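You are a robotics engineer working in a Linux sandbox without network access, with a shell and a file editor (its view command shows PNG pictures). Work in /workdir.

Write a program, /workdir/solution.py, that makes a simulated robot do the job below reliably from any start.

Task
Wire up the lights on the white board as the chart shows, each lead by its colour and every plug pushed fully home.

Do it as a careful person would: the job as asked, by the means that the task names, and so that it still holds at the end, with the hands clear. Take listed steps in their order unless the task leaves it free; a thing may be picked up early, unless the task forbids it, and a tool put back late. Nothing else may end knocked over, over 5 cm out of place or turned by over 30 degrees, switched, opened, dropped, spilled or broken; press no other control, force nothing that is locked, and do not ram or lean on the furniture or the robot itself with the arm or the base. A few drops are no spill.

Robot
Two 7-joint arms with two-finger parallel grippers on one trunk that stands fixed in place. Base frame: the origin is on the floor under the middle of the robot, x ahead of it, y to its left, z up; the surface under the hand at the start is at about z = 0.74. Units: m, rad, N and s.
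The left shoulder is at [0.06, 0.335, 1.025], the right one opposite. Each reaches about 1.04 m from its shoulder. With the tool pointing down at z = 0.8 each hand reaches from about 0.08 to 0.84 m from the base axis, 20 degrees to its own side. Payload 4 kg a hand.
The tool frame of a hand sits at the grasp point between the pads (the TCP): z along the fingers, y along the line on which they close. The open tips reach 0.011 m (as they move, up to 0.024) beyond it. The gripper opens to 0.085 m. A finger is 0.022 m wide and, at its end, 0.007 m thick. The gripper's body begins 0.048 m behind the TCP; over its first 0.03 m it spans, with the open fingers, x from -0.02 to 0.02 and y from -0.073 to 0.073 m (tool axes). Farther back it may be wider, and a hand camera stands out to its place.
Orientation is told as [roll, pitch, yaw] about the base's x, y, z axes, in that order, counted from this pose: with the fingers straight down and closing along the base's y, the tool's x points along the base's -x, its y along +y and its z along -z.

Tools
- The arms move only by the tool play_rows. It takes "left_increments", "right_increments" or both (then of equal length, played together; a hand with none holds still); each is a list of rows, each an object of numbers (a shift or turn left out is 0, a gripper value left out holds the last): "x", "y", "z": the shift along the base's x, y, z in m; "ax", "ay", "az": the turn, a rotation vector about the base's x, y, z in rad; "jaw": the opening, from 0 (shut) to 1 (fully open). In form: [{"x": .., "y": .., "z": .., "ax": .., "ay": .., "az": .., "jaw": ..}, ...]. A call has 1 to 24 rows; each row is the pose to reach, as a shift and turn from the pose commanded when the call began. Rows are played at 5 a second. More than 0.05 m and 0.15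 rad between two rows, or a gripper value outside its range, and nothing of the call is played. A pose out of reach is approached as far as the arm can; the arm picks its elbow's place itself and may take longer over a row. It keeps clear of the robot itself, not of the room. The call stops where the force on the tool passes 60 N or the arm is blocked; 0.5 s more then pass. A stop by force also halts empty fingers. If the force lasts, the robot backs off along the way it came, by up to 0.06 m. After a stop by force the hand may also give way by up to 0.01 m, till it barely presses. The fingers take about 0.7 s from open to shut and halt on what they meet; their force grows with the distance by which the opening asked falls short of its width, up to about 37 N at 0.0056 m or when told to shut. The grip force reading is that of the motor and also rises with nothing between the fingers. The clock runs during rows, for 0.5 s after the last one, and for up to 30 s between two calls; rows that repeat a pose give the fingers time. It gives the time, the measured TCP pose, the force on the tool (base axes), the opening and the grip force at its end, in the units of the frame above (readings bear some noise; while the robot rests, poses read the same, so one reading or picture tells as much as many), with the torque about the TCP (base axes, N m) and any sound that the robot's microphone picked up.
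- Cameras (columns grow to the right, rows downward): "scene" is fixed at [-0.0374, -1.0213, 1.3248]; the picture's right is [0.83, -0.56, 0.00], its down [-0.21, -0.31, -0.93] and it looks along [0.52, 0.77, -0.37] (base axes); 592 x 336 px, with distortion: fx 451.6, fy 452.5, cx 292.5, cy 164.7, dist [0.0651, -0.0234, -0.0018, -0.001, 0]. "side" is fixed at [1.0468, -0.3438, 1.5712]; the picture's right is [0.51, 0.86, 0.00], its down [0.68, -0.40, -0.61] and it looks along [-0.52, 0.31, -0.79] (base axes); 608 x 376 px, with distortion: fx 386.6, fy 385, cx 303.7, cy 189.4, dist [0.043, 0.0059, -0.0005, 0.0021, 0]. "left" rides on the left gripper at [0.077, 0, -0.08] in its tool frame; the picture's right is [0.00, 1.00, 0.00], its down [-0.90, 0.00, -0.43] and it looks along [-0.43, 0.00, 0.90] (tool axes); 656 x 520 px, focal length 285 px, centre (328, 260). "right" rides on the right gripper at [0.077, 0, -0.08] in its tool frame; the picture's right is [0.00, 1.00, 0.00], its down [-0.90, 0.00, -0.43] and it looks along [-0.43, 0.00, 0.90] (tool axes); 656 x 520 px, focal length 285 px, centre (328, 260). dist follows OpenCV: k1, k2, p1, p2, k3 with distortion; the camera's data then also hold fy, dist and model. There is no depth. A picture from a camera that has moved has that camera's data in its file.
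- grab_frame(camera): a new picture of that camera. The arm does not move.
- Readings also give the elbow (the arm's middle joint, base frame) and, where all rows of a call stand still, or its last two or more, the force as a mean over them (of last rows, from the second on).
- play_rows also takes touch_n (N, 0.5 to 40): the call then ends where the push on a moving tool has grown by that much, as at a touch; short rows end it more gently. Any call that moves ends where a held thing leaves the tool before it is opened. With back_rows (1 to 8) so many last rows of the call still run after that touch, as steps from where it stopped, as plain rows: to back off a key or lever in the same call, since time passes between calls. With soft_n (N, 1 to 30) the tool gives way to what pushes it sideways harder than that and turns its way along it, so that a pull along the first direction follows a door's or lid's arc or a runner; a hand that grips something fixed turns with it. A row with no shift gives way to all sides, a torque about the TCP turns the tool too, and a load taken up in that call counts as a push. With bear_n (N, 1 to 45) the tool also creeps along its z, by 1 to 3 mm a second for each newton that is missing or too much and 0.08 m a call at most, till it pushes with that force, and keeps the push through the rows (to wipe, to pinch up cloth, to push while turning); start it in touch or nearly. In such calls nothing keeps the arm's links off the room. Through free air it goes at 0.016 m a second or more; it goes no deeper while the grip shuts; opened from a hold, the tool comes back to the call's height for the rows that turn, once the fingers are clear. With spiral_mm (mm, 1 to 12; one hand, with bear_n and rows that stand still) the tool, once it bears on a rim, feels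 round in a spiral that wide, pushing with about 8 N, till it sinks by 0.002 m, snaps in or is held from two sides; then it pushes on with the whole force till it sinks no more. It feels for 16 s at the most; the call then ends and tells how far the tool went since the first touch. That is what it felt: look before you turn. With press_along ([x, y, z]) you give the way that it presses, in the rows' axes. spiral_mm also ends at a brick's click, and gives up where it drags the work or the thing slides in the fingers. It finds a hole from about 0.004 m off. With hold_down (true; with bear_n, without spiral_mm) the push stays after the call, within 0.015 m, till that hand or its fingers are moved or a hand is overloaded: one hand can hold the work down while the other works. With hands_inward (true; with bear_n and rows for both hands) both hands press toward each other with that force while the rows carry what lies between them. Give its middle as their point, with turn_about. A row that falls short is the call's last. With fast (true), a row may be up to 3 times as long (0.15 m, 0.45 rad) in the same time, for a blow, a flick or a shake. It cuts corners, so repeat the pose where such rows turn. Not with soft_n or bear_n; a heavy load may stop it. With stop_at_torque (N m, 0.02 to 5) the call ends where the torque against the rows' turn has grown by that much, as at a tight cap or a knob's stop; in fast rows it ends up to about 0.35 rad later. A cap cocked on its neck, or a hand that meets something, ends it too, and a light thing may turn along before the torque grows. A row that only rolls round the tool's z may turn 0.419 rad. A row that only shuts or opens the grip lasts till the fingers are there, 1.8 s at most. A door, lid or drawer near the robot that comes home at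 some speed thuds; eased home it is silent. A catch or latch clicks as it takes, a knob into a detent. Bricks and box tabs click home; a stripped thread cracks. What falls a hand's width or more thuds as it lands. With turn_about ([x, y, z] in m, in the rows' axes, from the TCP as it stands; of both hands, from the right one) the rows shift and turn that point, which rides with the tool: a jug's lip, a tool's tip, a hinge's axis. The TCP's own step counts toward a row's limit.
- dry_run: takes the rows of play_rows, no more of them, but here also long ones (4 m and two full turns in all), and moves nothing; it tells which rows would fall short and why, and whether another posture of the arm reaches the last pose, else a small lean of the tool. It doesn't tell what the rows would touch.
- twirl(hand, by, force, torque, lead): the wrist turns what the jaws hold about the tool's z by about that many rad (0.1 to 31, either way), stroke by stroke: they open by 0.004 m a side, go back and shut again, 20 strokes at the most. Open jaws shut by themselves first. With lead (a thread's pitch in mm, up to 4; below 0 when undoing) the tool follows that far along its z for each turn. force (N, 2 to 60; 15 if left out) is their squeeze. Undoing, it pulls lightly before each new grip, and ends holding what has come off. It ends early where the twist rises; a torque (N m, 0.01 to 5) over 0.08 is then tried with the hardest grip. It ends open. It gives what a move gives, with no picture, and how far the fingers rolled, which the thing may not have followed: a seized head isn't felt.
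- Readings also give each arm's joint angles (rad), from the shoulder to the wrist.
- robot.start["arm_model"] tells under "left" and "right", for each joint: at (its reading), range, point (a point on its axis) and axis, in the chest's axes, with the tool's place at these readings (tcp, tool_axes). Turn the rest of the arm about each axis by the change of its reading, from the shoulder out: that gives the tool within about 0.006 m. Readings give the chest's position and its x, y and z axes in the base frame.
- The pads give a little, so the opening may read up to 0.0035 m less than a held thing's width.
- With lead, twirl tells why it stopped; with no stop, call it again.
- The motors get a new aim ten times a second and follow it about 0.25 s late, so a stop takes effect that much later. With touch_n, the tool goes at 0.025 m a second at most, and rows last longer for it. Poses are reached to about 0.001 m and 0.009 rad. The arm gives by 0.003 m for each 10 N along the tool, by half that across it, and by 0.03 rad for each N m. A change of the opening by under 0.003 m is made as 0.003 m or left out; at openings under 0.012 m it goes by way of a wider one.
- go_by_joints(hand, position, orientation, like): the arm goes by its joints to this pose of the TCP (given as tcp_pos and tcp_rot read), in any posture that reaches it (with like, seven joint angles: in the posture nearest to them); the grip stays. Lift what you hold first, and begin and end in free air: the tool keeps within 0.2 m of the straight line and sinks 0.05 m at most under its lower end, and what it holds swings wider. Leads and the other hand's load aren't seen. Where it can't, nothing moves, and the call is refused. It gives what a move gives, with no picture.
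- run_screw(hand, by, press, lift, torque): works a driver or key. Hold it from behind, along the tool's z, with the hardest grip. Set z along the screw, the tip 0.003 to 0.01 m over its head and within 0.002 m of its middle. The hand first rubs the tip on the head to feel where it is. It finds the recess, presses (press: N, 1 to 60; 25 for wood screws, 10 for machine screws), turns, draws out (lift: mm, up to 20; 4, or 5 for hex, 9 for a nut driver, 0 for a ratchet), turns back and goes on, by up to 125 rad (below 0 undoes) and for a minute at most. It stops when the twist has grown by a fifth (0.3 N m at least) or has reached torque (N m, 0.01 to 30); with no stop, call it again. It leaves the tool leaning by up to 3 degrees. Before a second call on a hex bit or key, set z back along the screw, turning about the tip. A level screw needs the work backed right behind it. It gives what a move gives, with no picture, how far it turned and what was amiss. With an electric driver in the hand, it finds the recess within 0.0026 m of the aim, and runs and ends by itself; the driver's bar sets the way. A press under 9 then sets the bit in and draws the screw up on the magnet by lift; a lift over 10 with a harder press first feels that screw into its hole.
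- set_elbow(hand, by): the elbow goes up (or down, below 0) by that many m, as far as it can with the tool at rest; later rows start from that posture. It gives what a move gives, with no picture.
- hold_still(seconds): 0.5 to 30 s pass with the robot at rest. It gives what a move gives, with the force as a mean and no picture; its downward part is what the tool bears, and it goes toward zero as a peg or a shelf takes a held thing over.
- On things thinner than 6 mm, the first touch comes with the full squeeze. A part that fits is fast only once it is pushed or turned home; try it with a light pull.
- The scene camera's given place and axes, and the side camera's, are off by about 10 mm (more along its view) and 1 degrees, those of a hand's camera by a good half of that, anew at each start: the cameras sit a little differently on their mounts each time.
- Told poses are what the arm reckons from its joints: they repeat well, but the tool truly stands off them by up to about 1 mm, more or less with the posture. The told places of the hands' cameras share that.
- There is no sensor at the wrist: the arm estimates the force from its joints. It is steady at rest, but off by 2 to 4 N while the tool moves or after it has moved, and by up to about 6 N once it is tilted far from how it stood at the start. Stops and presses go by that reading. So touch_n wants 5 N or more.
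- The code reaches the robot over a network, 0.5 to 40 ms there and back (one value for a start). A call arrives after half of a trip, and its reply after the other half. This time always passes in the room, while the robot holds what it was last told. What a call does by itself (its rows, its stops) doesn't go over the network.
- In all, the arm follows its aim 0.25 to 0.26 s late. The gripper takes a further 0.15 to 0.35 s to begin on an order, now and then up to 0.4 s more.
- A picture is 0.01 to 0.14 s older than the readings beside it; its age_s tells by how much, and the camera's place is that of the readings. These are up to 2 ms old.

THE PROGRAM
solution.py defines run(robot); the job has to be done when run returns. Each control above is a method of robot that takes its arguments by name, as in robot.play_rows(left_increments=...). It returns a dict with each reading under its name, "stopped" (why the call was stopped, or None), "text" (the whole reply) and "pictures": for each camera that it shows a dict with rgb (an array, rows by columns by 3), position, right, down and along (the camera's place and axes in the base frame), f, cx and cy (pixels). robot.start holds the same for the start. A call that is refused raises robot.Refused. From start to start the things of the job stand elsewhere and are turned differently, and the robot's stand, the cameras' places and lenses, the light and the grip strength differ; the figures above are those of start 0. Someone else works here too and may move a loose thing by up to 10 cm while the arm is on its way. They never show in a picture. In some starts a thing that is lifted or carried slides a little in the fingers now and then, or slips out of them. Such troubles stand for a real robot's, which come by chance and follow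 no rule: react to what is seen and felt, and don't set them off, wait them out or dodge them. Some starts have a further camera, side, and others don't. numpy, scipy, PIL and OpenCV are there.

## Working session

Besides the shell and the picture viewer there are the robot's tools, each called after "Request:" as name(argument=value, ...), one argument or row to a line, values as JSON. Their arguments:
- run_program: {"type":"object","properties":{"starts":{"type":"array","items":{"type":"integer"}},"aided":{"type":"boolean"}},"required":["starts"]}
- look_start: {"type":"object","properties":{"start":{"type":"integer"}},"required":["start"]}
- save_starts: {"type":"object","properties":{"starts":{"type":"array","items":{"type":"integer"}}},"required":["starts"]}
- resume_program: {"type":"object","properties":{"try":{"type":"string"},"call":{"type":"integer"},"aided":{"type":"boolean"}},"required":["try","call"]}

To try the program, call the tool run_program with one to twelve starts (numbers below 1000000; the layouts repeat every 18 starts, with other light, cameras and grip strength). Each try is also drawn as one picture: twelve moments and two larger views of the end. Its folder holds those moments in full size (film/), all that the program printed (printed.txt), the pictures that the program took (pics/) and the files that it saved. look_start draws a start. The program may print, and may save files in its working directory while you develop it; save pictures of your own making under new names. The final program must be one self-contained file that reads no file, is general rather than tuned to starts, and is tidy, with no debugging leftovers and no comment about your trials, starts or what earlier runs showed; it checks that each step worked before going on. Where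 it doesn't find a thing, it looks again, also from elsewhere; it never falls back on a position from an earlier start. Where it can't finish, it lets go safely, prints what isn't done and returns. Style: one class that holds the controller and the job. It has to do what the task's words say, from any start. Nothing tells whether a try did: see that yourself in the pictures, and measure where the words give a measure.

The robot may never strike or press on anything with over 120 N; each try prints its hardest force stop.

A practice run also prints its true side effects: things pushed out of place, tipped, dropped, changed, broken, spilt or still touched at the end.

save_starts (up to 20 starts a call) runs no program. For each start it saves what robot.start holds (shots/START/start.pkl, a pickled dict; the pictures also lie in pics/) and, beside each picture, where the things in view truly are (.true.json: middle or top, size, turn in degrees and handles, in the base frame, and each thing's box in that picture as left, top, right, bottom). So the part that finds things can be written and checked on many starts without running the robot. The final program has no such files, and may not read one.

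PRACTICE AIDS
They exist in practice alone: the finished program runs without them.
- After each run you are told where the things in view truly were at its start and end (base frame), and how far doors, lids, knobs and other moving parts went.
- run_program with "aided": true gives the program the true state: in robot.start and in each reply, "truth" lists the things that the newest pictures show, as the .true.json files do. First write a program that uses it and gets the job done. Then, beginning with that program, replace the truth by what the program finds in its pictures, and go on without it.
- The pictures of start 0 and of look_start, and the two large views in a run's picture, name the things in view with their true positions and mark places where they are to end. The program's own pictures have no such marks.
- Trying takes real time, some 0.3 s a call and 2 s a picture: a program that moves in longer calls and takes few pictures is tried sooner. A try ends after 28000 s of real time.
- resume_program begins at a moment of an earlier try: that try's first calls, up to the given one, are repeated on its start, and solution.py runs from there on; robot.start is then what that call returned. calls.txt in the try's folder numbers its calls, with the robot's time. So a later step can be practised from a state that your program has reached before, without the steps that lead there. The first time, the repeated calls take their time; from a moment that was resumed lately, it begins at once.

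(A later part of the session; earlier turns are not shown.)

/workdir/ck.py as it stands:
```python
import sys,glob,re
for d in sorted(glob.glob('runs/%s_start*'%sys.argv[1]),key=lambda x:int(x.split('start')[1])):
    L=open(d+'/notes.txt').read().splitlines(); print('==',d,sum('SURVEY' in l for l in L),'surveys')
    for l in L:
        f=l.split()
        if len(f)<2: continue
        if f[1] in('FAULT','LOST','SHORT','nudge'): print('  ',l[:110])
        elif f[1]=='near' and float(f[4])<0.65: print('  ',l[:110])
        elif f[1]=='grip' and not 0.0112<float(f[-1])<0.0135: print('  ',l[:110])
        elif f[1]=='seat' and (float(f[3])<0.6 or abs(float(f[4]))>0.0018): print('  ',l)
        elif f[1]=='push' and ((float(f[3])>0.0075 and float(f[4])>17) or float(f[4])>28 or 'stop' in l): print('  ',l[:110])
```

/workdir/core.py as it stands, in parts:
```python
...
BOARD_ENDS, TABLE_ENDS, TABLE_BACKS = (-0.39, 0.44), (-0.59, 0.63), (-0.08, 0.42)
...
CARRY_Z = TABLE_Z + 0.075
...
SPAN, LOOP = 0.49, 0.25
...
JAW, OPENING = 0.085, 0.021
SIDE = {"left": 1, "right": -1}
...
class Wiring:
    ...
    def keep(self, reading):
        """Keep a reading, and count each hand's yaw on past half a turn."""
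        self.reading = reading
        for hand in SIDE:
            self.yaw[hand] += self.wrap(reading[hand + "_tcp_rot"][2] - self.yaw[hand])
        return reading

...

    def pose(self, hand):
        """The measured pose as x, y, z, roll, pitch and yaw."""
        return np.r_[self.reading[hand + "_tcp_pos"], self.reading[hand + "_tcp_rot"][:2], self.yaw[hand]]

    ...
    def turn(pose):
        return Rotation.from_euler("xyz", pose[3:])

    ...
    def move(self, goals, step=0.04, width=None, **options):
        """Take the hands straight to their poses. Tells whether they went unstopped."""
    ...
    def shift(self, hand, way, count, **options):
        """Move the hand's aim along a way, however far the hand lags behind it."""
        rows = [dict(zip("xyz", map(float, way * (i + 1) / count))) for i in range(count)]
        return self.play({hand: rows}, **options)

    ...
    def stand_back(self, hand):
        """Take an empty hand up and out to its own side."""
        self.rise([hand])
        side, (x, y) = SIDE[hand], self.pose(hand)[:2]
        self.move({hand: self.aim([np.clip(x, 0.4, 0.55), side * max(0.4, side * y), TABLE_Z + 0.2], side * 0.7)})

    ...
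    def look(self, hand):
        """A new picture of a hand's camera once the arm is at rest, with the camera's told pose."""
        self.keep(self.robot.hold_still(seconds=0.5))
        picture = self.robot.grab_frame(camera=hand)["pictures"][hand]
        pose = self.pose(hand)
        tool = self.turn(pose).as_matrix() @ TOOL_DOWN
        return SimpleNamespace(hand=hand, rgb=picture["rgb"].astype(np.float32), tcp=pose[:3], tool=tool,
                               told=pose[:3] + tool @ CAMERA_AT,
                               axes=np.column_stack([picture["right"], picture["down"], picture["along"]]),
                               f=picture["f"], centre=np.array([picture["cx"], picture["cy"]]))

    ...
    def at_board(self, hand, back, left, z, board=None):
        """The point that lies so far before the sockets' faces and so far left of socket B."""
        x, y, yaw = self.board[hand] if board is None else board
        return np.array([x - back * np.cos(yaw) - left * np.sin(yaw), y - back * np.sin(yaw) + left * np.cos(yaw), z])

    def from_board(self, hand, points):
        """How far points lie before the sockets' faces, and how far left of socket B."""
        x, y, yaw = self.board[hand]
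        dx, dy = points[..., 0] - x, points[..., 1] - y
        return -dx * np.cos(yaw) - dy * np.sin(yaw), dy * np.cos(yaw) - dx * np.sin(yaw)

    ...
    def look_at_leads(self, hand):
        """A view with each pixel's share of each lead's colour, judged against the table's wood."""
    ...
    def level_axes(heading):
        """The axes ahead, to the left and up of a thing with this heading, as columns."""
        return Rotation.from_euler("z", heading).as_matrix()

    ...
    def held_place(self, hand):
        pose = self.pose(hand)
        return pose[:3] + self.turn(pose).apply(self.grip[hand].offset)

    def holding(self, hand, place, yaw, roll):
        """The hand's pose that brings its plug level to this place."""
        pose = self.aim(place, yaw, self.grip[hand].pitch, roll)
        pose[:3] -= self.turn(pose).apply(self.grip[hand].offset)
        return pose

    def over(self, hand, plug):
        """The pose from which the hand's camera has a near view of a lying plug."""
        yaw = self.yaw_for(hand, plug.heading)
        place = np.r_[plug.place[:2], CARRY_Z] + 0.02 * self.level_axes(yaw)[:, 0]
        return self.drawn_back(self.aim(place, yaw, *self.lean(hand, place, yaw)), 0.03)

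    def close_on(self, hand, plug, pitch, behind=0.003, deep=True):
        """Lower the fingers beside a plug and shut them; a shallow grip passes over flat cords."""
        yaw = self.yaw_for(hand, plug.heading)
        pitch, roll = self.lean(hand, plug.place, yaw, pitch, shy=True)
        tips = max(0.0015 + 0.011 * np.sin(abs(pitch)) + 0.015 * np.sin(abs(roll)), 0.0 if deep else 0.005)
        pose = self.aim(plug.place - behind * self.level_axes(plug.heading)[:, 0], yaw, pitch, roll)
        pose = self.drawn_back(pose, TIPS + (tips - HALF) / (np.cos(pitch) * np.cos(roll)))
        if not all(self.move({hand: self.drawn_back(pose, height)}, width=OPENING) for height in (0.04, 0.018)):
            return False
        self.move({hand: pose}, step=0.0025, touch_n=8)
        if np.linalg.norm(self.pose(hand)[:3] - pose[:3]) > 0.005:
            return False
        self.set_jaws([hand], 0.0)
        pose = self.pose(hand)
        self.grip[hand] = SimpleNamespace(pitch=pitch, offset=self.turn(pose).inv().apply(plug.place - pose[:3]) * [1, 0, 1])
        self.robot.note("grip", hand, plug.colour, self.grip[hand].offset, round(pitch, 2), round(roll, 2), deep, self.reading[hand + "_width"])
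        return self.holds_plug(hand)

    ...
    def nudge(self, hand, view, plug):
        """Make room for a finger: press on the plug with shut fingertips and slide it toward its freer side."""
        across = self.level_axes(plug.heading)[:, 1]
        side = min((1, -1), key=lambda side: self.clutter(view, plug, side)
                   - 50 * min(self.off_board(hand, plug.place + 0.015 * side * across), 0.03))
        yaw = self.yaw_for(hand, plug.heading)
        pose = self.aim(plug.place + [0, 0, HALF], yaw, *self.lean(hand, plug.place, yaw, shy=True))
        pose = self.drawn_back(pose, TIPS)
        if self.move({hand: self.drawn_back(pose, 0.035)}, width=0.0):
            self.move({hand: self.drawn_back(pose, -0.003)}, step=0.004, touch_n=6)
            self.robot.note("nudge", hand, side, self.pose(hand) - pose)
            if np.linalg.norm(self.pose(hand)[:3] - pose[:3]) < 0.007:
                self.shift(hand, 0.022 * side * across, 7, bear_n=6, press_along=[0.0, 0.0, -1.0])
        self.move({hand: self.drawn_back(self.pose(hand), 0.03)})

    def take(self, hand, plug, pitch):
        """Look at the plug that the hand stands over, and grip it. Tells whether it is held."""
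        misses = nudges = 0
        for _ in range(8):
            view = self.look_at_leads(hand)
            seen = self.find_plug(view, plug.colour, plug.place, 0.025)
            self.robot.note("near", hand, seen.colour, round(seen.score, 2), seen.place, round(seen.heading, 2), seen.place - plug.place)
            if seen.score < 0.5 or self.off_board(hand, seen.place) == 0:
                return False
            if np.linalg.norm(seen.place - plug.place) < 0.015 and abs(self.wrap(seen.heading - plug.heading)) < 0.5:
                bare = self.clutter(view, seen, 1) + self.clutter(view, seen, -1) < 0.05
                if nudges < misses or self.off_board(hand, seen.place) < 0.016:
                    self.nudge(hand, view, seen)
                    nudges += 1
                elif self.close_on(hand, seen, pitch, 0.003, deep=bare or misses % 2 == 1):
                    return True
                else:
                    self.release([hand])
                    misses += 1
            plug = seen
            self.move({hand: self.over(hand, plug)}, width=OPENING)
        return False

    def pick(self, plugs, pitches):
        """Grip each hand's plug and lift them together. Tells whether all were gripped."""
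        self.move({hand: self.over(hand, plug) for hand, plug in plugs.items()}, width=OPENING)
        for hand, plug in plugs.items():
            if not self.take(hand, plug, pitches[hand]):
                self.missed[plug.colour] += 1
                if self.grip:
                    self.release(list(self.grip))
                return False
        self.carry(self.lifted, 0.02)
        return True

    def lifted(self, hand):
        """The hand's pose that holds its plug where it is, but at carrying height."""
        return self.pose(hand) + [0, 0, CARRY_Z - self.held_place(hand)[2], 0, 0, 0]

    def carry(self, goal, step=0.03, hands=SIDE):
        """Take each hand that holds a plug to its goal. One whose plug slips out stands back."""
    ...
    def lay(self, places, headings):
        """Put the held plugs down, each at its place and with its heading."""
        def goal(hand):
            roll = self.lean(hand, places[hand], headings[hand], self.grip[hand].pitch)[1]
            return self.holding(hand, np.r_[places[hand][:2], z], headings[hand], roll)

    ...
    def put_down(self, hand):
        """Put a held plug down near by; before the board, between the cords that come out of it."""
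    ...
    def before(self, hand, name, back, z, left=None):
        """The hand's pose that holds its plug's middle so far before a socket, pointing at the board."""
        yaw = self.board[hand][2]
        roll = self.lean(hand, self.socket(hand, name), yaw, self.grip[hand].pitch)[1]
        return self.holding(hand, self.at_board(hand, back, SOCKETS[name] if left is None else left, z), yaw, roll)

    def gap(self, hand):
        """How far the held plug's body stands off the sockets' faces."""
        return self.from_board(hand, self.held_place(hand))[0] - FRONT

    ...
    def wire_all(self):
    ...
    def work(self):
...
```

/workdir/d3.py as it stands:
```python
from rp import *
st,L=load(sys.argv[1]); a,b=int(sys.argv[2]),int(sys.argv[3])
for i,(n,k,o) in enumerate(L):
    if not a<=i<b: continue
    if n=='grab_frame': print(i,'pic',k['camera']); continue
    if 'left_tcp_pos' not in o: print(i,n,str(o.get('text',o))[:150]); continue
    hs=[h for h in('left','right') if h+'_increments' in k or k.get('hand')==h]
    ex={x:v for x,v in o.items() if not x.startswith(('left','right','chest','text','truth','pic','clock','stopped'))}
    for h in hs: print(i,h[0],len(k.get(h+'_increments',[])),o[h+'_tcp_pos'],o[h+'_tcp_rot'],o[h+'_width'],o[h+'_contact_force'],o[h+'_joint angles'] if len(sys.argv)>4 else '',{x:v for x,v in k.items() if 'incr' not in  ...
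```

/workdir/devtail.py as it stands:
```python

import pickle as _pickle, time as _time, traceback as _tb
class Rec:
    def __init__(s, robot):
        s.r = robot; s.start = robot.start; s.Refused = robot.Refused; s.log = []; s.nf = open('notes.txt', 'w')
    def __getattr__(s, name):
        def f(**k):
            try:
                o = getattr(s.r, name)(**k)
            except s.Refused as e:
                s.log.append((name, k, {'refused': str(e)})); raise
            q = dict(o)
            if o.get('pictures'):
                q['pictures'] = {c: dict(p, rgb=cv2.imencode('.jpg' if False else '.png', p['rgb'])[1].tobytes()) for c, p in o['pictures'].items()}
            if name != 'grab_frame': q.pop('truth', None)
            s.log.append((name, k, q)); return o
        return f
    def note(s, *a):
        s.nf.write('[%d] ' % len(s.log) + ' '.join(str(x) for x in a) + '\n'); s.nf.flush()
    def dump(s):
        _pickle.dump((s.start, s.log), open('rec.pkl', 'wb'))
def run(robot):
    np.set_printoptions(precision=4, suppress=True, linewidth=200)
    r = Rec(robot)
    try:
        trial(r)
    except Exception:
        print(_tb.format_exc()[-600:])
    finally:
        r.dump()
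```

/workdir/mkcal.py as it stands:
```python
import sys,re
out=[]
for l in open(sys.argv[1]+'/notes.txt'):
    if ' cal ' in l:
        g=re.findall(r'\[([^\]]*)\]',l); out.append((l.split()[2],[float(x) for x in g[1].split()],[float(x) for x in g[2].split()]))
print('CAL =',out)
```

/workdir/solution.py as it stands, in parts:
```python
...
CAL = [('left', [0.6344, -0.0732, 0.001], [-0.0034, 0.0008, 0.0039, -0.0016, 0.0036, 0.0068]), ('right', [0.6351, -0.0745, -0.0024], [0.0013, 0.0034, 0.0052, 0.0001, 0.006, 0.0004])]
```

Request:
resume_program(
  try="015_start7",
  call=142,
)

```text
start 7: the program ran to its end; ended at 247 s after 65 calls; force stops 1, the hardest at 60 N; side effects: ul black lead a is still touched; ul yellow lead is still touched; picture: runs/016_start7/film.png
truly, at the start (base frame, m): black lead middle [0.564, -0.158, 0.743]; black plug middle [0.544, 0.093, 0.746], turned -98.0 degrees; black plug middle [0.583, -0.409, 0.746], turned -131.0 degrees; blue lead middle [0.474, -0.061, 0.743]; blue plug middle [0.483, 0.191, 0.746], turned -132.0 degrees; blue plug middle [0.466, -0.312, 0.746], turned -139.0 degrees; red lead middle [0.588, 0.029, 0.743]; red plug middle [0.579, 0.281, 0.746], turned -140.0 degrees; red plug middle [0.598, -0.222, 0.746], turned -133.0 degrees; yellow lead middle [0.573, -0.075, 0.743]; yellow plug middle [0.553, 0.177, 0.746], turned -154.0 degrees; yellow plug middle [0.603, -0.324, 0.746], turned 43.0 degrees
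truly, at the end (base frame, m): black lead middle [0.45, -0.085, 0.743]; black plug middle [0.548, 0.114, 0.746], turned 5.0 degrees; black plug middle [0.297, -0.274, 0.746], turned 177.0 degrees; blue lead middle [0.265, 0.003, 0.743]; blue plug middle [0.295, 0.247, 0.746], turned -52.0 degrees; blue plug middle [0.285, -0.247, 0.746], turned -101.0 degrees; red lead middle [0.588, 0.029, 0.743]; red plug middle [0.579, 0.281, 0.746], turned -140.0 degrees; red plug middle [0.598, -0.222, 0.746], turned -133.0 degrees; yellow lead middle [0.577, -0.074, 0.743]; yellow plug middle [0.547, 0.176, 0.746], turned 98.0 degrees; yellow plug middle [0.603, -0.324, 0.746], turned -7.0 degrees; wiring chart middle [0.915, -0.032, 0.873], turned -89.0 degrees
0.022 6 7 6 0 [0.0, 0.6, 0.2] 0.7736 [0.0021 0.0029 0.    ] 0.0 0.81
-0.022 6 7 6 0 [1.9, -0.8, 3.8] 0.7757 [ 0.0016 -0.0084  0.    ] -0.1 0.8
0.022 6 16 6 0 [0.6, -0.3, -1.1] 0.7711 [0.0021 0.0013 0.    ] 0.0 0.81
-0.022 6 3 6 0 [0.1, 0.3, 4.6] 0.7757 [ 0.0001 -0.0052  0.    ] -0.07 0.76
0.022 6 7 15 0 [2.1, -0.4, 7.7] 0.7736 [0.0011 0.0028 0.    ] 0.03 0.88
-0.022 6 7 15 0 [-0.1, 0.1, 0.9] 0.7761 [ 0.0002 -0.0054  0.    ] -0.09 0.75
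0.022 6 7 3 0 [-0.6, -0.6, 0.1] 0.7738 [0.0016 0.0029 0.    ] 0.02 0.79
-0.022 6 7 6 0.25 [1.0, 1.3, 0.0] 0.8113 [-0.0004 -0.0002  0.    ] 0.0 0.72
0.022 6 7 6 0.25 [-0.6, 0.6, 0.4] 0.8085 [0.0004 0.0002 0.    ] 0.0 0.76
```

```bash
cd /workdir; python d3.py runs/016_start7 30 66 | cut -c1-260
```

```text
30 r 2 [0.2984, -0.2714, 0.7881] [-0.004, -0.002, -1.936] 0.0 [-0.3, 0.9, 1.5]     203.4
31 r 4 [0.2997, -0.271, 0.7755] [-0.004, -0.002, -1.934] 0.0 [0.9, 0.3, 1.0]  {'touch_n': 6} stopped in row 4 (right hand): the force on the tool changed by as much as was asked; the commanded pose now lies on the row's line, as far along as the tool got  204.
32 r 13 [0.3212, -0.2792, 0.7736] [0.003, 0.005, -1.941] 0.0 [2.1, -0.4, 7.7]  {'bear_n': 15, 'press_along': [0.0, 0.0, -1.0]}   208.1
33 r 1 [0.3196, -0.2794, 0.7961] [0.001, 0.003, -1.941] 0.0 [0.0, 2.3, -0.1]     208.8
34 r 2 [0.2925, -0.2895, 0.8452] [-0.005, -0.002, -1.932] 0.0208 [-1.7, -0.3, 0.1]     210.2
36 pic right
37 r 2 [0.301, -0.2736, 0.7876] [0.0, 0.0, -1.908] 0.0 [0.2, -0.6, -1.0]     212.3
38 r 4 [0.3014, -0.2733, 0.7755] [0.004, -0.002, -1.899] 0.0 [0.9, -0.6, 1.3]  {'touch_n': 6} stopped in row 4 (right hand): the force on the tool changed by as much as was asked; the commanded pose now lies on the row's line, as far along as the tool got  213
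39 r 13 [0.294, -0.2688, 0.7761] [0.016, -0.002, -1.899] 0.0 [-0.1, 0.1, 0.9]  {'bear_n': 15, 'press_along': [0.0, 0.0, -1.0]} stopped in row 12 (right hand): the force on the tool passed its limit at 60 N (the readings are from after the stop); the commanded 
40 r 1 [0.2928, -0.2688, 0.801] [0.016, -0.002, -1.899] 0.0 [0.2, 0.5, 0.7]    {'stops so far': '1, the hardest at 60 N'} 217.4
41 r 2 [0.2957, -0.2919, 0.8447] [0.002, 0.003, -1.907] 0.0208 [0.1, 0.6, -0.3]    {'stops so far': '1, the hardest at 60 N'} 218.9
43 pic right
44 r 2 [0.2955, -0.2718, 0.7879] [-0.004, 0.0, -1.986] 0.0 [-0.6, 1.3, -1.0]    {'stops so far': '1, the hardest at 60 N'} 221.5
45 r 4 [0.2961, -0.2708, 0.7755] [0.002, -0.002, -1.986] 0.0 [-1.0, 0.4, -0.6]  {'touch_n': 6} stopped in row 4 (right hand): the force on the tool changed by as much as was asked; the commanded pose now lies on the row's line, as far along as the tool got {'s
46 r 13 [0.3167, -0.28, 0.7738] [0.002, -0.002, -1.986] 0.0 [-0.6, -0.6, 0.1]  {'bear_n': 3, 'press_along': [0.0, 0.0, -1.0]}  {'stops so far': '1, the hardest at 60 N'} 226.2
47 r 1 [0.3162, -0.2803, 0.7995] [0.004, 0.0, -1.986] 0.0 [-1.0, 1.8, -0.8]    {'stops so far': '1, the hardest at 60 N'} 226.9
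48 r 2 [0.2879, -0.2894, 0.8449] [-0.002, 0.002, -1.995] 0.0208 [-1.7, 1.4, -2.4]    {'stops so far': '1, the hardest at 60 N'} 228.3
50 pic right
51 r 3 [0.2887, -0.2828, 0.8244] [0.082, -0.004, -1.99] 0.0 [0.2, 0.5, 1.3]    {'stops so far': '1, the hardest at 60 N'} 230.5
52 r 14 [0.2918, -0.2809, 0.8179] [0.103, -0.005, -1.985] 0.0 [0.6, 1.4, 0.4]  {'touch_n': 6}  {'stops so far': '1, the hardest at 60 N'} 233.6
53 r 13 [0.2925, -0.2801, 0.8113] [0.103, -0.005, -1.983] 0.0 [1.0, 1.3, 0.0]  {'bear_n': 6, 'press_along': [0.0, 0.0, -1.0]}  {'stops so far': '1, the hardest at 60 N'} 235.1
54 r 1 [0.2889, -0.2803, 0.8359] [0.104, -0.005, -1.984] 0.0 [0.6, 1.4, -0.5]    {'stops so far': '1, the hardest at 60 N'} 235.8
55 r 1 [0.2903, -0.2919, 0.8451] [0.003, -0.004, -1.974] 0.0208 [-0.3, 1.6, -0.1]    {'stops so far': '1, the hardest at 60 N'} 237.1
57 pic right
58 r 3 [0.2908, -0.2827, 0.8214] [0.101, 0.0, -1.968] 0.0 [0.4, 0.7, 0.8]    {'stops so far': '1, the hardest at 60 N'} 239.7
59 r 13 [0.2927, -0.2811, 0.8181] [0.11, -0.002, -1.969] 0.0 [0.0, 0.6, 1.7]  {'touch_n': 6}  {'stops so far': '1, the hardest at 60 N'} 240.6
60 r 13 [0.3133, -0.2898, 0.8085] [0.108, -0.002, -1.969] 0.0 [-0.6, 0.6, 0.4]  {'bear_n': 6, 'press_along': [0.0, 0.0, -1.0]}  {'stops so far': '1, the hardest at 60 N'} 243.7
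61 r 1 [0.311, -0.2892, 0.8331] [0.11, -0.002, -1.969] 0.0 [-0.1, 0.2, -1.0]    {'stops so far': '1, the hardest at 60 N'} 244.4
62 r 1 [0.2899, -0.2918, 0.8451] [-0.002, -0.005, -1.974] 0.0208 [1.8, 0.1, -0.2]    {'stops so far': '1, the hardest at 60 N'} 245.6
64 pic right
```

```bash
cd /workdir && python - <<'E'
s=open('core.py').read()
def rep(a,b):
    global s
    assert s.count(a)==1,(s.count(a),a)
    s=s.replace(a,b)
rep('''7, bear_n=6, press_along=[0.0, 0.0, -1.0])''','''7, bear_n=6, press_along=[0.0, 0.0, -1.0], touch_n=20)''')
rep('''        for _ in range(8):
            view = self.look_at_leads(hand)''','''        for _ in range(5):
            view = self.look_at_leads(hand)''')
i=s.index('    def pick('); j=s.index('    def lifted(')
s=s[:i]+'''    def tug(self, hand, stuck):
        """Draw a lead away by its held end, so that its other plug comes out of a tight place."""
        back, left = self.from_board(hand, stuck.place)
        left += SIDE[hand] * np.sqrt((SPAN + 0.09) ** 2 - (back - 0.2) ** 2)
        place = self.at_board(hand, 0.2, np.clip(left, TABLE_ENDS[0] + 0.06, TABLE_ENDS[1] - 0.06), CARRY_Z)
        self.robot.note("tug", hand, place)
        self.move({hand: self.holding(hand, place, SIDE[hand] * 1.5, 0.0)}, touch_n=12)
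        self.put_down(hand)

    def pick(self, plugs, pitches):
        """Grip each hand's plug and lift them together. Tells whether all were gripped."""
        self.move({hand: self.over(hand, plug) for hand, plug in plugs.items()}, width=OPENING)
        stuck = [plug for hand, plug in plugs.items() if not self.take(hand, plug, pitches[hand])]
        self.carry(self.lifted, 0.02)
        for plug in stuck:
            self.missed[plug.colour] += 1
            for hand in list(self.grip):
                self.tug(hand, plug)
        return not stuck

'''+s[j:]
open('core.py','w').write(s)
E
cat > t_res.py <<'E'

class Res(Wiring):
    half = 2
    def get_ready(s):
        for h,b,m in CAL: s.board[h]=np.array(b); s.mount[h]=np.array(m)
        s.parked['blue']=1; s.parked['black']=1; s.lie=3
    def push_home(s, hand):
        if s.half and not getattr(s,'just',False):
            s.half -= 1; s.just=True
            s.shift(hand, s.level_axes(s.board[hand][2])[:,0]*(s.gap(hand)-0.002), 4)
            s.robot.note('FAULT half', hand, s.gap(hand))
            return True
        s.just=False
        return super().push_home(hand)
    def survey(s):
        leads=super().survey(); s.lie-=1
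        if s.lie in (0,-2):
            s.robot.note('FAULT moved')
            for l in leads.values():
                for p in l.plugs: p.place=p.place+([-0.05,0.03,0] if s.lie else [-0.012,0.015,0])
        return leads
def trial(r):
    Res(r).work()
E
sed -i "s/'nudge')/'nudge','tug')/" ck.py
(cat core.py devtail.py t_res.py; python mkcal.py runs/015_start7) > solution.py; grep -n "" runs/015_start7/calls.txt | sed -n 112,118p
```

```text
112:112 131.4 s play_rows
113:113 132.5 s play_rows
114:114 133.2 s play_rows
115:115 134.1 s play_rows
116:116 137.0 s play_rows
117:117 138.0 s hold_still
118:118 138.0 s grab_frame
```

Request:
resume_program(
  try="015_start7",
  call=116,
  aided=true,
)

```text
start 7: the program ran to its end; ended at 594 s after 407 calls; force stops 0; side effects: none; picture: runs/017_start7/film.png
truly, at the start (base frame, m): black lead middle [0.564, -0.158, 0.743]; black plug middle [0.544, 0.093, 0.746], turned -98.0 degrees; black plug middle [0.583, -0.409, 0.746], turned -131.0 degrees; blue lead middle [0.474, -0.061, 0.743]; blue plug middle [0.483, 0.191, 0.746], turned -132.0 degrees; blue plug middle [0.466, -0.312, 0.746], turned -139.0 degrees; red lead middle [0.588, 0.029, 0.743]; red plug middle [0.579, 0.281, 0.746], turned -140.0 degrees; red plug middle [0.598, -0.222, 0.746], turned -133.0 degrees; yellow lead middle [0.573, -0.075, 0.743]; yellow plug middle [0.553, 0.177, 0.746], turned -154.0 degrees; yellow plug middle [0.603, -0.324, 0.746], turned 43.0 degrees
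truly, at the end (base frame, m): black lead middle [0.492, 0.05, 0.751]; black plug middle [0.621, 0.105, 0.77], turned -1.0 degrees; black plug middle [0.622, 0.002, 0.771], turned 172.0 degrees; blue lead middle [0.496, -0.122, 0.753]; blue plug middle [0.622, -0.036, 0.77], turned 15.0 degrees; blue plug middle [0.622, -0.22, 0.771], turned 152.0 degrees; red lead middle [0.515, 0.086, 0.756]; red plug middle [0.622, 0.245, 0.771], turned -1.0 degrees; red plug middle [0.622, -0.074, 0.771], turned -112.0 degrees; yellow lead middle [0.502, -0.23, 0.752]; yellow plug middle [0.621, -0.112, 0.77], turned 2.0 degrees; yellow plug middle [0.622, -0.345, 0.771], turned 85.0 degrees
All plugs are home.
```

```bash
cd /workdir; cut -c1-150 runs/017_start7/notes.txt | grep -v "^\[[0-9]*\] push.* $" | head -90
```

```text
[10] SURVEY {'black': (1, [0.69, 0.78]), 'blue': (1, [0.9, 0.88]), 'red': (1, [0.87, 0.86]), 'yellow': (1, [0.86, 0.83])} {'black': 1, 'blue': 1, 'red
[13] near left black 0.76 [0.549  0.1129 0.746 ] 1.76 [-0.0002 -0.0008  0.    ]
[17] grip left black [ 0.0034 -0.     -0.0233] 0.0 0.0 False 0.012
[19] near right black 0.76 [ 0.31   -0.2669  0.746 ] -1.76 [ 0.0004 -0.001   0.    ]
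[28] near right black 0.74 [ 0.31   -0.2673  0.746 ] -1.76 [ 0.     -0.0004  0.    ]
[30] nudge right 1 [ 0.0005 -0.0006 -0.0005  0.003  -0.005  -0.0002]
[35] near right black 0.75 [ 0.3098 -0.2705  0.746 ] -1.8 [-0.0002 -0.0032  0.    ]
[44] near right black 0.74 [ 0.3098 -0.2705  0.746 ] -1.8 [0. 0. 0.]
[46] nudge right 1 [ 0.001  -0.0004 -0.0007  0.     -0.002   0.0007]
[51] near right black 0.82 [ 0.3112 -0.2731  0.746 ] -1.83 [ 0.0014 -0.0026  0.    ]
[59] tug left [0.434  0.3006 0.815 ]
[77] SURVEY {'black': (1, [0.8, 0.86]), 'blue': (1, [0.9, 0.91]), 'red': (1, [0.86, 0.86]), 'yellow': (1, [0.86, 0.84])} {'black': 2, 'blue': 1, 'red'
[80] near left red 0.9 [0.5784 0.2807 0.746 ] 1.61 [-0.0006  0.      0.    ]
[84] grip left red [ 0.0027 -0.     -0.0191] 0.0 0.0 True 0.012
[86] near right red 0.86 [ 0.5981 -0.2228  0.746 ] -1.54 [ 0.0006 -0.0002  0.    ]
[90] grip right red [ 0.0028 -0.     -0.0233] 0.0 0.15 False 0.0128
[107] SURVEY {'black': (1, [0.8, 0.86]), 'blue': (1, [0.9, 0.91]), 'red': (1, [0.88, 0.88]), 'yellow': (1, [0.86, 0.83])} {'black': 2, 'blue': 1, 'red
[107] FAULT moved
[110] near left yellow 0.9 [0.552  0.1767 0.746 ] 1.68 [ 0.0112 -0.015   0.    ]
[113] near left yellow 0.9 [0.552  0.1771 0.746 ] 1.68 [0.     0.0004 0.    ]
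[117] grip left yellow [ 0.0035  0.     -0.0203] -0.05 0.0 True 0.012
[119] near right yellow 0.89 [ 0.6027 -0.3236  0.746 ] -1.47 [ 0.013  -0.0144  0.    ]
[122] near right yellow 0.88 [ 0.6029 -0.3248  0.746 ] -1.47 [ 0.0002 -0.0012  0.    ]
[126] grip right yellow [ 0.0028 -0.     -0.0235] -0.0 0.25 True 0.0128
[132] FAULT half left 0.0056553815239448
[138] seat C 0.6 0.013 0.006
[152] seat PANTRY 0.81 0.0006 0.0008
[163] SURVEY {'black': (1, [0.82, 0.86]), 'blue': (1, [0.91, 0.91]), 'red': (1, [0.89, 0.88]), 'yellow': (1, [0.81])} {'black': 2, 'blue': 1, 'red': 1
[167] near right yellow 0.88 [ 0.6098 -0.1068  0.746 ] 0.07 [-0.0002  0.0004  0.    ]
[171] grip right yellow [ 0.0031  0.     -0.0197] -0.0 0.0 True 0.012
[177] FAULT half right 0.005931720031378375
[183] seat C 0.86 0.0074 -0.0
[187] grip right yellow [ 0.0057 -0.     -0.0188] -0.0 0.0 True 0.012
[197] seat C 0.89 0.0018 0.0004
[208] SURVEY {'black': (1, [0.81, 0.86]), 'blue': (1, [0.91, 0.91]), 'red': (1, [0.88, 0.89])} {'black': 2, 'blue': 1, 'red': 1, 'yellow': 0} ['PANTRY
[208] FAULT moved
[211] near left red 0.4 [0.2943 0.2465 0.746 ] 1.27 [ 0.0142 -0.029   0.    ]
[213] near right red 0.37 [ 0.294  -0.2451  0.746 ] -1.34 [ 0.0142 -0.029   0.    ]
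[223] SURVEY {'black': (1, [0.81, 0.86]), 'blue': (1, [0.9, 0.9]), 'red': (1, [0.88, 0.89])} {'black': 2, 'blue': 1, 'red': 1, 'yellow': 0} ['PANTRY',
[226] near left blue 0.91 [0.2941 0.2459 0.746 ] 1.27 [-0.0004  0.      0.    ]
[230] grip left blue [ 0.0028  0.     -0.0197] -0.0 0.0 True 0.012
[232] near right blue 0.91 [ 0.2948 -0.2465  0.746 ] -1.34 [ 0.0006 -0.001   0.    ]
[236] grip right blue [ 0.0032  0.     -0.0193] -0.0 0.0 True 0.012
[252] seat A 0.9 -0.0002 -0.0
[267] seat SINK 0.85 0.0002 0.0004
[278] SURVEY {'black': (2, [0.81, 0.86]), 'red': (1, [0.88, 0.88])} {'black': 2, 'blue': 1, 'red': 1, 'yellow': 0} ['PANTRY', 'C', 'A', 'SINK']
[281] near left black 0.9 [0.4348 0.3024 0.746 ] 1.5 [-0.0006  0.0004  0.    ]
[285] grip left black [ 0.0028  0.     -0.019 ] -0.0 0.0 True 0.012
[287] near right black 0.9 [ 0.3505 -0.1921  0.746 ] -1.83 [ 0.0006 -0.001   0.    ]
[291] grip right black [ 0.0027 -0.     -0.02  ] -0.0 0.0 True 0.012
[306] seat IN 0.83 0.001 0.0004
[321] seat OUT 0.84 -0.0002 -0.0
[332] SURVEY {'red': (1, [0.88, 0.88])} {'black': 2, 'blue': 1, 'red': 1, 'yellow': 0} ['PANTRY', 'C', 'A', 'SINK', 'IN', 'OUT']
[335] near left red 0.91 [0.3295 0.2455 0.746 ] 1.27 [-0.001  -0.0004  0.    ]
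[339] grip left red [ 0.0023 -0.     -0.0192] -0.0 0.0 True 0.012
[341] near right red 0.92 [ 0.3304 -0.2471  0.746 ] -1.34 [ 0.0004 -0.0008  0.    ]
[345] grip right red [ 0.0025 -0.     -0.0186] -0.0 0.0 True 0.012
[361] seat B 0.89 0.001 0.0
[376] seat HOB 0.83 -0.0002 -0.0
[381] seat C 0.88 0.0006 0.0004
[384] seat A 0.9 -0.0002 0.0004
[387] seat OUT 0.83 -0.0006 0.0004
[390] seat HOB 0.83 -0.0006 -0.0
[395] seat PANTRY 0.82 0.0006 0.0008
[398] seat SINK 0.86 0.0002 0.0
[401] seat B 0.9 0.0006 0.0004
[404] seat IN 0.84 0.001 0.0
```

```bash
cd /workdir && cp core.py core_v4.py && python - <<'E'
s=open('core.py').read()
def rep(a,b):
    global s
    assert s.count(a)==1,(s.count(a),a)
    s=s.replace(a,b)
rep('''        self.grip[hand] = SimpleNamespace(pitch=pitch, offset=self.turn(pose).inv().apply(plug.place - pose[:3]) * [1, 0, 1])
''','''        offset = self.turn(pose).inv().apply(plug.place - pose[:3]) * [1, 0, 1]
        self.grip[hand] = SimpleNamespace(pitch=pitch, offset=offset)
''')
open('core.py','w').write(s)
E
grep -v 'self.robot.note' core.py > final.py; awk 'length>120{print FILENAME": "FNR": "length}' final.py; python -m pyflakes final.py 2>&1 | head; wc -l final.py; sed -n '/-- handling/,$p' final.py
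```

```text
python3.13: No module named pyflakes
803 final.py
    # ---------------------------------------------------------------- handling

    def holds_plug(self, hand):
        return -0.0015 < self.reading[hand + "_width"] - 2 * HALF < 0.0022

    def held_place(self, hand):
        pose = self.pose(hand)
        return pose[:3] + self.turn(pose).apply(self.grip[hand].offset)

    def holding(self, hand, place, yaw, roll):
        """The hand's pose that brings its plug level to this place."""
        pose = self.aim(place, yaw, self.grip[hand].pitch, roll)
        pose[:3] -= self.turn(pose).apply(self.grip[hand].offset)
        return pose

    def over(self, hand, plug):
        """The pose from which the hand's camera has a near view of a lying plug."""
        yaw = self.yaw_for(hand, plug.heading)
        place = np.r_[plug.place[:2], CARRY_Z] + 0.02 * self.level_axes(yaw)[:, 0]
        return self.drawn_back(self.aim(place, yaw, *self.lean(hand, place, yaw)), 0.03)

    def close_on(self, hand, plug, pitch, behind=0.003, deep=True):
        """Lower the fingers beside a plug and shut them; a shallow grip passes over flat cords."""
        yaw = self.yaw_for(hand, plug.heading)
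        pitch, roll = self.lean(hand, plug.place, yaw, pitch, shy=True)
        tips = max(0.0015 + 0.011 * np.sin(abs(pitch)) + 0.015 * np.sin(abs(roll)), 0.0 if deep else 0.005)
        pose = self.aim(plug.place - behind * self.level_axes(plug.heading)[:, 0], yaw, pitch, roll)
        pose = self.drawn_back(pose, TIPS + (tips - HALF) / (np.cos(pitch) * np.cos(roll)))
        if not all(self.move({hand: self.drawn_back(pose, height)}, width=OPENING) for height in (0.04, 0.018)):
            return False
        self.move({hand: pose}, step=0.0025, touch_n=8)
        if np.linalg.norm(self.pose(hand)[:3] - pose[:3]) > 0.005:
            return False
        self.set_jaws([hand], 0.0)
        pose = self.pose(hand)
        offset = self.turn(pose).inv().apply(plug.place - pose[:3]) * [1, 0, 1]
        self.grip[hand] = SimpleNamespace(pitch=pitch, offset=offset)
        return self.holds_plug(hand)

    def release(self, hands):
        """Open the fingers a little, draw them straight back and rise."""
        self.set_jaws(hands, OPENING)
        for hand in hands:
            self.grip.pop(hand, None)
        self.move({hand: self.drawn_back(self.pose(hand), 0.025) for hand in hands})
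        self.rise(hands)

    def nudge(self, hand, view, plug):
        """Make room for a finger: press on the plug with shut fingertips and slide it toward its freer side."""
        across = self.level_axes(plug.heading)[:, 1]
        side = min((1, -1), key=lambda side: self.clutter(view, plug, side)
                   - 50 * min(self.off_board(hand, plug.place + 0.015 * side * across), 0.03))
        yaw = self.yaw_for(hand, plug.heading)
        pose = self.aim(plug.place + [0, 0, HALF], yaw, *self.lean(hand, plug.place, yaw, shy=True))
        pose = self.drawn_back(pose, TIPS)
        if self.move({hand: self.drawn_back(pose, 0.035)}, width=0.0):
            self.move({hand: self.drawn_back(pose, -0.003)}, step=0.004, touch_n=6)
            if np.linalg.norm(self.pose(hand)[:3] - pose[:3]) < 0.007:
                self.shift(hand, 0.022 * side * across, 7, bear_n=6, press_along=[0.0, 0.0, -1.0], touch_n=20)
        self.move({hand: self.drawn_back(self.pose(hand), 0.03)})

    def take(self, hand, plug, pitch):
        """Look at the plug that the hand stands over, and grip it. Tells whether it is held."""
        misses = nudges = 0
        for _ in range(5):
            view = self.look_at_leads(hand)
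            seen = self.find_plug(view, plug.colour, plug.place, 0.025)
            if seen.score < 0.5 or self.off_board(hand, seen.place) == 0:
                return False
            if np.linalg.norm(seen.place - plug.place) < 0.015 and abs(self.wrap(seen.heading - plug.heading)) < 0.5:
                bare = self.clutter(view, seen, 1) + self.clutter(view, seen, -1) < 0.05
                if nudges < misses or self.off_board(hand, seen.place) < 0.016:
                    self.nudge(hand, view, seen)
                    nudges += 1
                elif self.close_on(hand, seen, pitch, 0.003, deep=bare or misses % 2 == 1):
                    return True
                else:
                    self.release([hand])
                    misses += 1
            plug = seen
            self.move({hand: self.over(hand, plug)}, width=OPENING)
        return False

    def tug(self, hand, stuck):
        """Draw a lead away by its held end, so that its other plug comes out of a tight place."""
        back, left = self.from_board(hand, stuck.place)
        left += SIDE[hand] * np.sqrt((SPAN + 0.09) ** 2 - (back - 0.2) ** 2)
        place = self.at_board(hand, 0.2, np.clip(left, TABLE_ENDS[0] + 0.06, TABLE_ENDS[1] - 0.06), CARRY_Z)
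        self.move({hand: self.holding(hand, place, SIDE[hand] * 1.5, 0.0)}, touch_n=12)
        self.put_down(hand)

    def pick(self, plugs, pitches):
        """Grip each hand's plug and lift them together. Tells whether all were gripped."""
        self.move({hand: self.over(hand, plug) for hand, plug in plugs.items()}, width=OPENING)
        stuck = [plug for hand, plug in plugs.items() if not self.take(hand, plug, pitches[hand])]
        self.carry(self.lifted, 0.02)
        for plug in stuck:
            self.missed[plug.colour] += 1
            for hand in list(self.grip):
                self.tug(hand, plug)
        return not stuck

    def lifted(self, hand):
        """The hand's pose that holds its plug where it is, but at carrying height."""
        return self.pose(hand) + [0, 0, CARRY_Z - self.held_place(hand)[2], 0, 0, 0]

    def carry(self, goal, step=0.03, hands=SIDE):
        """Take each hand that holds a plug to its goal. One whose plug slips out stands back."""
        while moving := [hand for hand in hands if hand in self.grip]:
            arrived = self.move({hand: goal(hand) for hand in moving}, step)
            lost = [hand for hand in self.grip if not self.holds_plug(hand)]
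            for hand in lost:
                self.release([hand])
                self.stand_back(hand)
            if arrived or not lost:
                return

    def lay(self, places, headings):
        """Put the held plugs down, each at its place and with its heading."""
        def goal(hand):
            roll = self.lean(hand, places[hand], headings[hand], self.grip[hand].pitch)[1]
            return self.holding(hand, np.r_[places[hand][:2], z], headings[hand], roll)

        for z, step in ((CARRY_Z, 0.03), (LYING_Z + 0.012, 0.02), (LYING_Z + 0.001, 0.004)):
            self.carry(goal, step, places)
        if hands := [hand for hand in places if hand in self.grip]:
            self.release(hands)

    def put_down(self, hand):
        """Put a held plug down near by; before the board, between the cords that come out of it."""
        back, left = self.from_board(hand, self.held_place(hand))
        if back < 0.04:
            self.carry(lambda _: self.pose(hand) - np.r_[0.03 * self.level_axes(self.board[hand][2])[:, 0], 0, 0, 0],
                       0.01, [hand])
        if back < 0.12:
            back, left = 0.07, min(BETWEEN_SOCKETS, key=lambda gap: abs(gap - left))
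        self.carry(self.lifted, 0.02, [hand])
        self.lay({hand: self.at_board(hand, back, left, LYING_Z)}, {hand: self.yaw[hand]})

    # ---------------------------------------------------------------- plugging

    def socket_pitch(self, hand, name):
        """The pitch at which a hand has to hold a plug to reach this socket."""
        return self.lean(hand, self.socket(hand, name), self.board[hand][2])[0]

    def before(self, hand, name, back, z, left=None):
        """The hand's pose that holds its plug's middle so far before a socket, pointing at the board."""
        yaw = self.board[hand][2]
        roll = self.lean(hand, self.socket(hand, name), yaw, self.grip[hand].pitch)[1]
        return self.holding(hand, self.at_board(hand, back, SOCKETS[name] if left is None else left, z), yaw, roll)

    def gap(self, hand):
        """How far the held plug's body stands off the sockets' faces."""
        return self.from_board(hand, self.held_place(hand))[0] - FRONT

    def push_home(self, hand):
        """Push the held plug on in steps, then take the push off. Tells whether it went home."""
        ahead = self.level_axes(self.board[hand][2])[:, 0]
        start, idle = self.gap(hand), np.array(self.reading[hand + "_contact_force"])
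        pushed, snapped = 0.0, False
        for way in (start,) + (0.004,) * 6:
            reply = self.shift(hand, ahead * way, max(round(way / 0.003), 2))
            pushed += way
            force = (idle - reply[hand + "_contact_force"]) @ ahead
            snapped |= "snap" in reply.get("heard", "")
            on_rim = self.gap(hand) > 0.0075
            if reply["stopped"] or not self.holds_plug(hand) or force > (18 if snapped or on_rim else 32):
                break
        gap = self.gap(hand)
        self.shift(hand, -ahead * max(pushed - (start - gap) - 0.001, 0.0), 2)
        return snapped or gap < 0.002

    def plug_at(self, hand, name):
        """Look down at a socket: the plug in it with the gap that it leaves, or None."""
        yaw = self.board[hand][2]
        place = self.at_board(hand, 0.01, SOCKETS[name], CARRY_Z + 0.015)
        self.move({hand: self.drawn_back(self.aim(place, yaw, *self.lean(hand, place, yaw)), TIPS)})
        # On the black driver only the rear of a black plug stands out.
        plug = self.match_plug(self.look_at_leads(hand), COLOUR_OF[name],
                               self.at_board(hand, FRONT + 0.003, SOCKETS[name], SOCKET_Z),
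                               yaw + np.radians([-4, 0, 4]), 0.01, 0.0004, -0.002 if name == "OUT" else np.inf)
        back, left = self.from_board(hand, plug.place)
        plug.gap = back - FRONT
        plug.place, plug.heading = self.at_board(hand, back, SOCKETS[name], SOCKET_Z), yaw
        return plug if plug.score > 0.5 and abs(left - SOCKETS[name]) < 0.004 and plug.gap < 0.011 else None

    def check_socket(self, hand, name):
        """Note whether a socket holds its plug, and push that again if it stands out."""
        plug = self.plug_at(hand, name)
        for _ in range(2):
            if plug and plug.gap > 0.003:
                if self.close_on(hand, plug, self.socket_pitch(hand, name), 0.005):
                    self.push_home(hand)
                self.release([hand])
                plug = self.plug_at(hand, name)
        self.seated.pop(name, None)
        if plug:
            self.seated[name] = plug.gap

    def check_board(self):
        """Look at every socket, each with the hand that serves it."""
        for index, hand in enumerate(SIDE):
            self.stand_back(list(SIDE)[1 - index])
            for name in sorted((names[index] for names in CHART.values()), key=SOCKETS.get):
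                self.check_socket(hand, name)
            self.stand_back(hand)

    def plug_in(self, hand, name):
        """Push the held plug into a socket and let go; put it down for a new grip if it will not go in."""
        for back, z in ((0.05, CARRY_Z), (0.036, SOCKET_Z + 0.004), (PIN + 0.005, SOCKET_Z)):
            self.carry(lambda _: self.before(hand, name, back, z), 0.02, [hand])
            if hand not in self.grip:
                return
            if np.linalg.norm(self.held_place(hand) - self.at_board(hand, back, SOCKETS[name], z)) > 0.004:
                return self.put_down(hand)
        if not self.push_home(hand):
            return self.put_down(hand)
        self.release([hand])
        self.check_socket(hand, name)

    # --------------------------------------------------------------------- job

    def park(self, lead, leads):
        """Lay a lead out straight in a free place near the robot, beyond the reach of the others' loops."""
        x, y = self.board["left"][:2]
        backs = min(TABLE_BACKS[1] - 0.06, x - 0.295) - 0.035 * np.arange(len(CHART))
        slots = [{hand: self.at_board(hand, back, side * SPAN / 2 - y, LYING_Z) for hand, side in SIDE.items()}
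                 for back in backs]
        others = [plug.place for other in leads.values() if other is not lead for plug in other.plugs]
        slot = max(slots, key=lambda slot: min([0.028] + [np.linalg.norm(place - other)
                                                          for place in slot.values() for other in others]))
        self.parked[lead.colour] += 1
        if self.pick(dict(zip(SIDE, lead.plugs)), dict.fromkeys(SIDE, 0.0)):
            self.lay(slot, {hand: side * 1.3 for hand, side in SIDE.items()})

    def wire(self, plugs, names):
        """Take each hand's plug to its socket; the hand that reaches farther across plugs in first."""
        if not self.pick(plugs, {hand: self.socket_pitch(hand, names[hand]) for hand in plugs}):
            return
        order = sorted(plugs, key=lambda hand: SIDE[hand] * (SOCKETS[names[hand]] - 0.02))
        lefts = {hand: SOCKETS[names[hand]] for hand in order}
        for hand in order[1:]:
            lefts[hand] = lefts[order[0]] + SIDE[hand] * max(abs(lefts[hand] - lefts[order[0]]), 0.25)
        self.carry(lambda hand: self.before(hand, names[hand], 0.07, CARRY_Z, lefts[hand]))
        for hand in order:
            self.plug_in(hand, names[hand])
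            self.stand_back(hand)

    def wire_one_end(self, lead):
        """Plug in one end of a lead, with the hand that reaches the plug and its socket best."""
        def cost(choice):
            hand, plug, name = choice
            yaw = self.yaw_for(hand, plug.heading)
            return (20 * self.strain(hand, plug.place, yaw, *self.lean(hand, plug.place, yaw))
                    + 3 * self.strain(hand, self.socket(hand, name), 0.0)
                    + abs(self.wrap(yaw - plug.heading)) + 0.05 * abs(yaw))

        free = [name for name in CHART[lead.colour] if name not in self.seated]
        if len(free) > len(lead.plugs) and np.sin(lead.plugs[0].heading) < 0:
            free.reverse()
        hand, plug, name = min(((hand, *end) for hand in SIDE for end in zip(lead.plugs, free)), key=cost)
        self.stand_back(next(other for other in SIDE if other != hand))
        self.wire({hand: plug}, {hand: name})

    def is_spread(self, lead):
        """Whether a lead lies with its plugs far apart and pointing outward, ready for both hands."""
        return (np.ptp([plug.place[1] for plug in lead.plugs]) > 0.28
                and all(-0.2 < side * plug.heading < 2.8 for side, plug in zip(SIDE.values(), lead.plugs)))

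    def is_handy(self, lead):
        """Whether the hands can grip a lead's plugs squarely where they lie, pitched as the sockets need."""
        return all(abs(self.lean(hand, plug.place, plug.heading, self.socket_pitch(hand, name), shy=True)[1]) < 0.12
                   for hand, plug, name in zip(SIDE, lead.plugs, CHART[lead.colour]))

    def next_step(self, leads):
        """Clear the leads away from the board, the top one first; then wire them, the nearest first."""
        near = [lead for lead in leads.values()
                if lead.back < LOOP and self.is_spread(lead) and self.parked[lead.colour] < 2]
        if near and not self.seated:
            lead = min(near, key=lambda each: (self.missed[each.colour], each.pieces, -each.back))
            if len(near) > 1 or not self.is_handy(lead):
                return self.park(lead, leads)
        lead = min(leads.values(), key=lambda each: (self.missed[each.colour], len(each.plugs), each.back > LOOP,
                                                     each.pieces > 1, each.back))
        if self.is_spread(lead):
            self.wire(dict(zip(SIDE, lead.plugs)), dict(zip(SIDE, CHART[lead.colour])))
        else:
            self.wire_one_end(lead)

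    def get_ready(self):
        """Bring each arm into the posture whose wrist can turn outward, and calibrate its camera."""
        for hand, side in SIDE.items():
            pose = self.aim([0.45, side * 0.33, TABLE_Z + 0.27], side * 0.6)
            try:
                self.keep(self.robot.go_by_joints(hand=hand, position=pose[:3].tolist(),
                                                  orientation=pose[3:].tolist(), like=POSTURE))
            except self.robot.Refused:
                self.move({hand: pose})
            self.yaw[hand] = self.wrap(self.yaw[hand])
        for hand in SIDE:
            self.find_board(hand)
            self.stand_back(hand)

    def wire_all(self):
        self.get_ready()
        idle = 0
        for _ in range(24):
            leads = self.survey()
            if leads:
                self.next_step(leads)
            if not leads or len(self.seated) == len(SOCKETS):
                self.check_board()
                idle += not leads
            if len(self.seated) == len(SOCKETS) or idle == 2:
                return

    def let_go(self):
        """Put down whatever is held and take both hands clear."""
        for hand in list(self.grip):
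            if hand in self.grip:
                self.put_down(hand)
        for hand in SIDE:
            self.stand_back(hand)

    def work(self):
        for stage in (self.wire_all, self.let_go):
            try:
                stage()
            except (RuntimeError, self.robot.Refused) as trouble:
                print("Stopped:", trouble)
        undone = [f"the {COLOUR_OF[name]} plug in {name}" for name in SOCKETS if self.seated.get(name, 1) > 0.003]
        print("Not home: " + ", ".join(undone) + "." if undone else "All plugs are home.")


def run(robot):
    Wiring(robot).work()
```

```bash
cd /workdir && python - <<'E'
s=open('core.py').read()
def rep(a,b):
    global s
    assert s.count(a)==1,(s.count(a),a)
    s=s.replace(a,b)
rep('''        """Take each hand that holds a plug to its goal. One whose plug slips out stands back."""
        while moving := [hand for hand in hands if hand in self.grip]:
            arrived = self.move({hand: goal(hand) for hand in moving}, step)
''','''        """Take the held plugs to their goals and tell whether they came there. A hand that loses one stands back."""
        while moving := [hand for hand in hands if hand in self.grip]:
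            arrived = self.move({hand: goal(hand) for hand in moving}, step)
            if not arrived:
                self.settle()
''')
rep('''            if arrived or not lost:
                return
''','''            if arrived or not lost:
                return arrived
        return False
''')
rep('''    def pose(self, hand):
''','''    def settle(self):
        self.keep(self.robot.hold_still(seconds=0.5))

    def pose(self, hand):
''')
rep('''        self.keep(self.robot.hold_still(seconds=0.5))
        picture''','''        self.settle()
        picture''')
rep('''        self.carry(lambda hand: self.before(hand, names[hand], 0.07, CARRY_Z, lefts[hand]))
''','''        if not self.carry(lambda hand: self.before(hand, names[hand], 0.07, CARRY_Z, lefts[hand])):
            return self.lay({hand: self.held_place(hand) for hand in self.grip}, dict(self.yaw))
''')
rep('''        for hand in list(self.grip):
            if hand in self.grip:
                self.put_down(hand)
        for hand in SIDE:
            self.stand_back(hand)
''','''        for hand in SIDE:
            if hand in self.grip:
                self.put_down(hand)
            self.stand_back(hand)
''')
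rep('''    def wire_all(self):
''','''    def wire_all(self):
        """Survey the table and take one step, again and again, till every socket is seen to hold its plug."""
''')
rep('''    def work(self):
''','''    def work(self):
        """Do the job, end with the hands clear whatever happens, and tell what is left undone."""
''')
rep('''def close_on(self, hand, plug, pitch, behind=0.003, deep=True):''','''def close_on(self, hand, plug, pitch, behind, deep=True):''')
open('core.py','w').write(s)
E
grep -v 'self.robot.note' core.py > solution.py; awk 'length>120{print FILENAME": "FNR": "length}' solution.py; python -c "import solution"; grep -n "note\|open(\|truth" solution.py; md5sum solution.py; cp solution.py final.py
```

```text
6c504e85c417d3699c877577feda603d  solution.py
```

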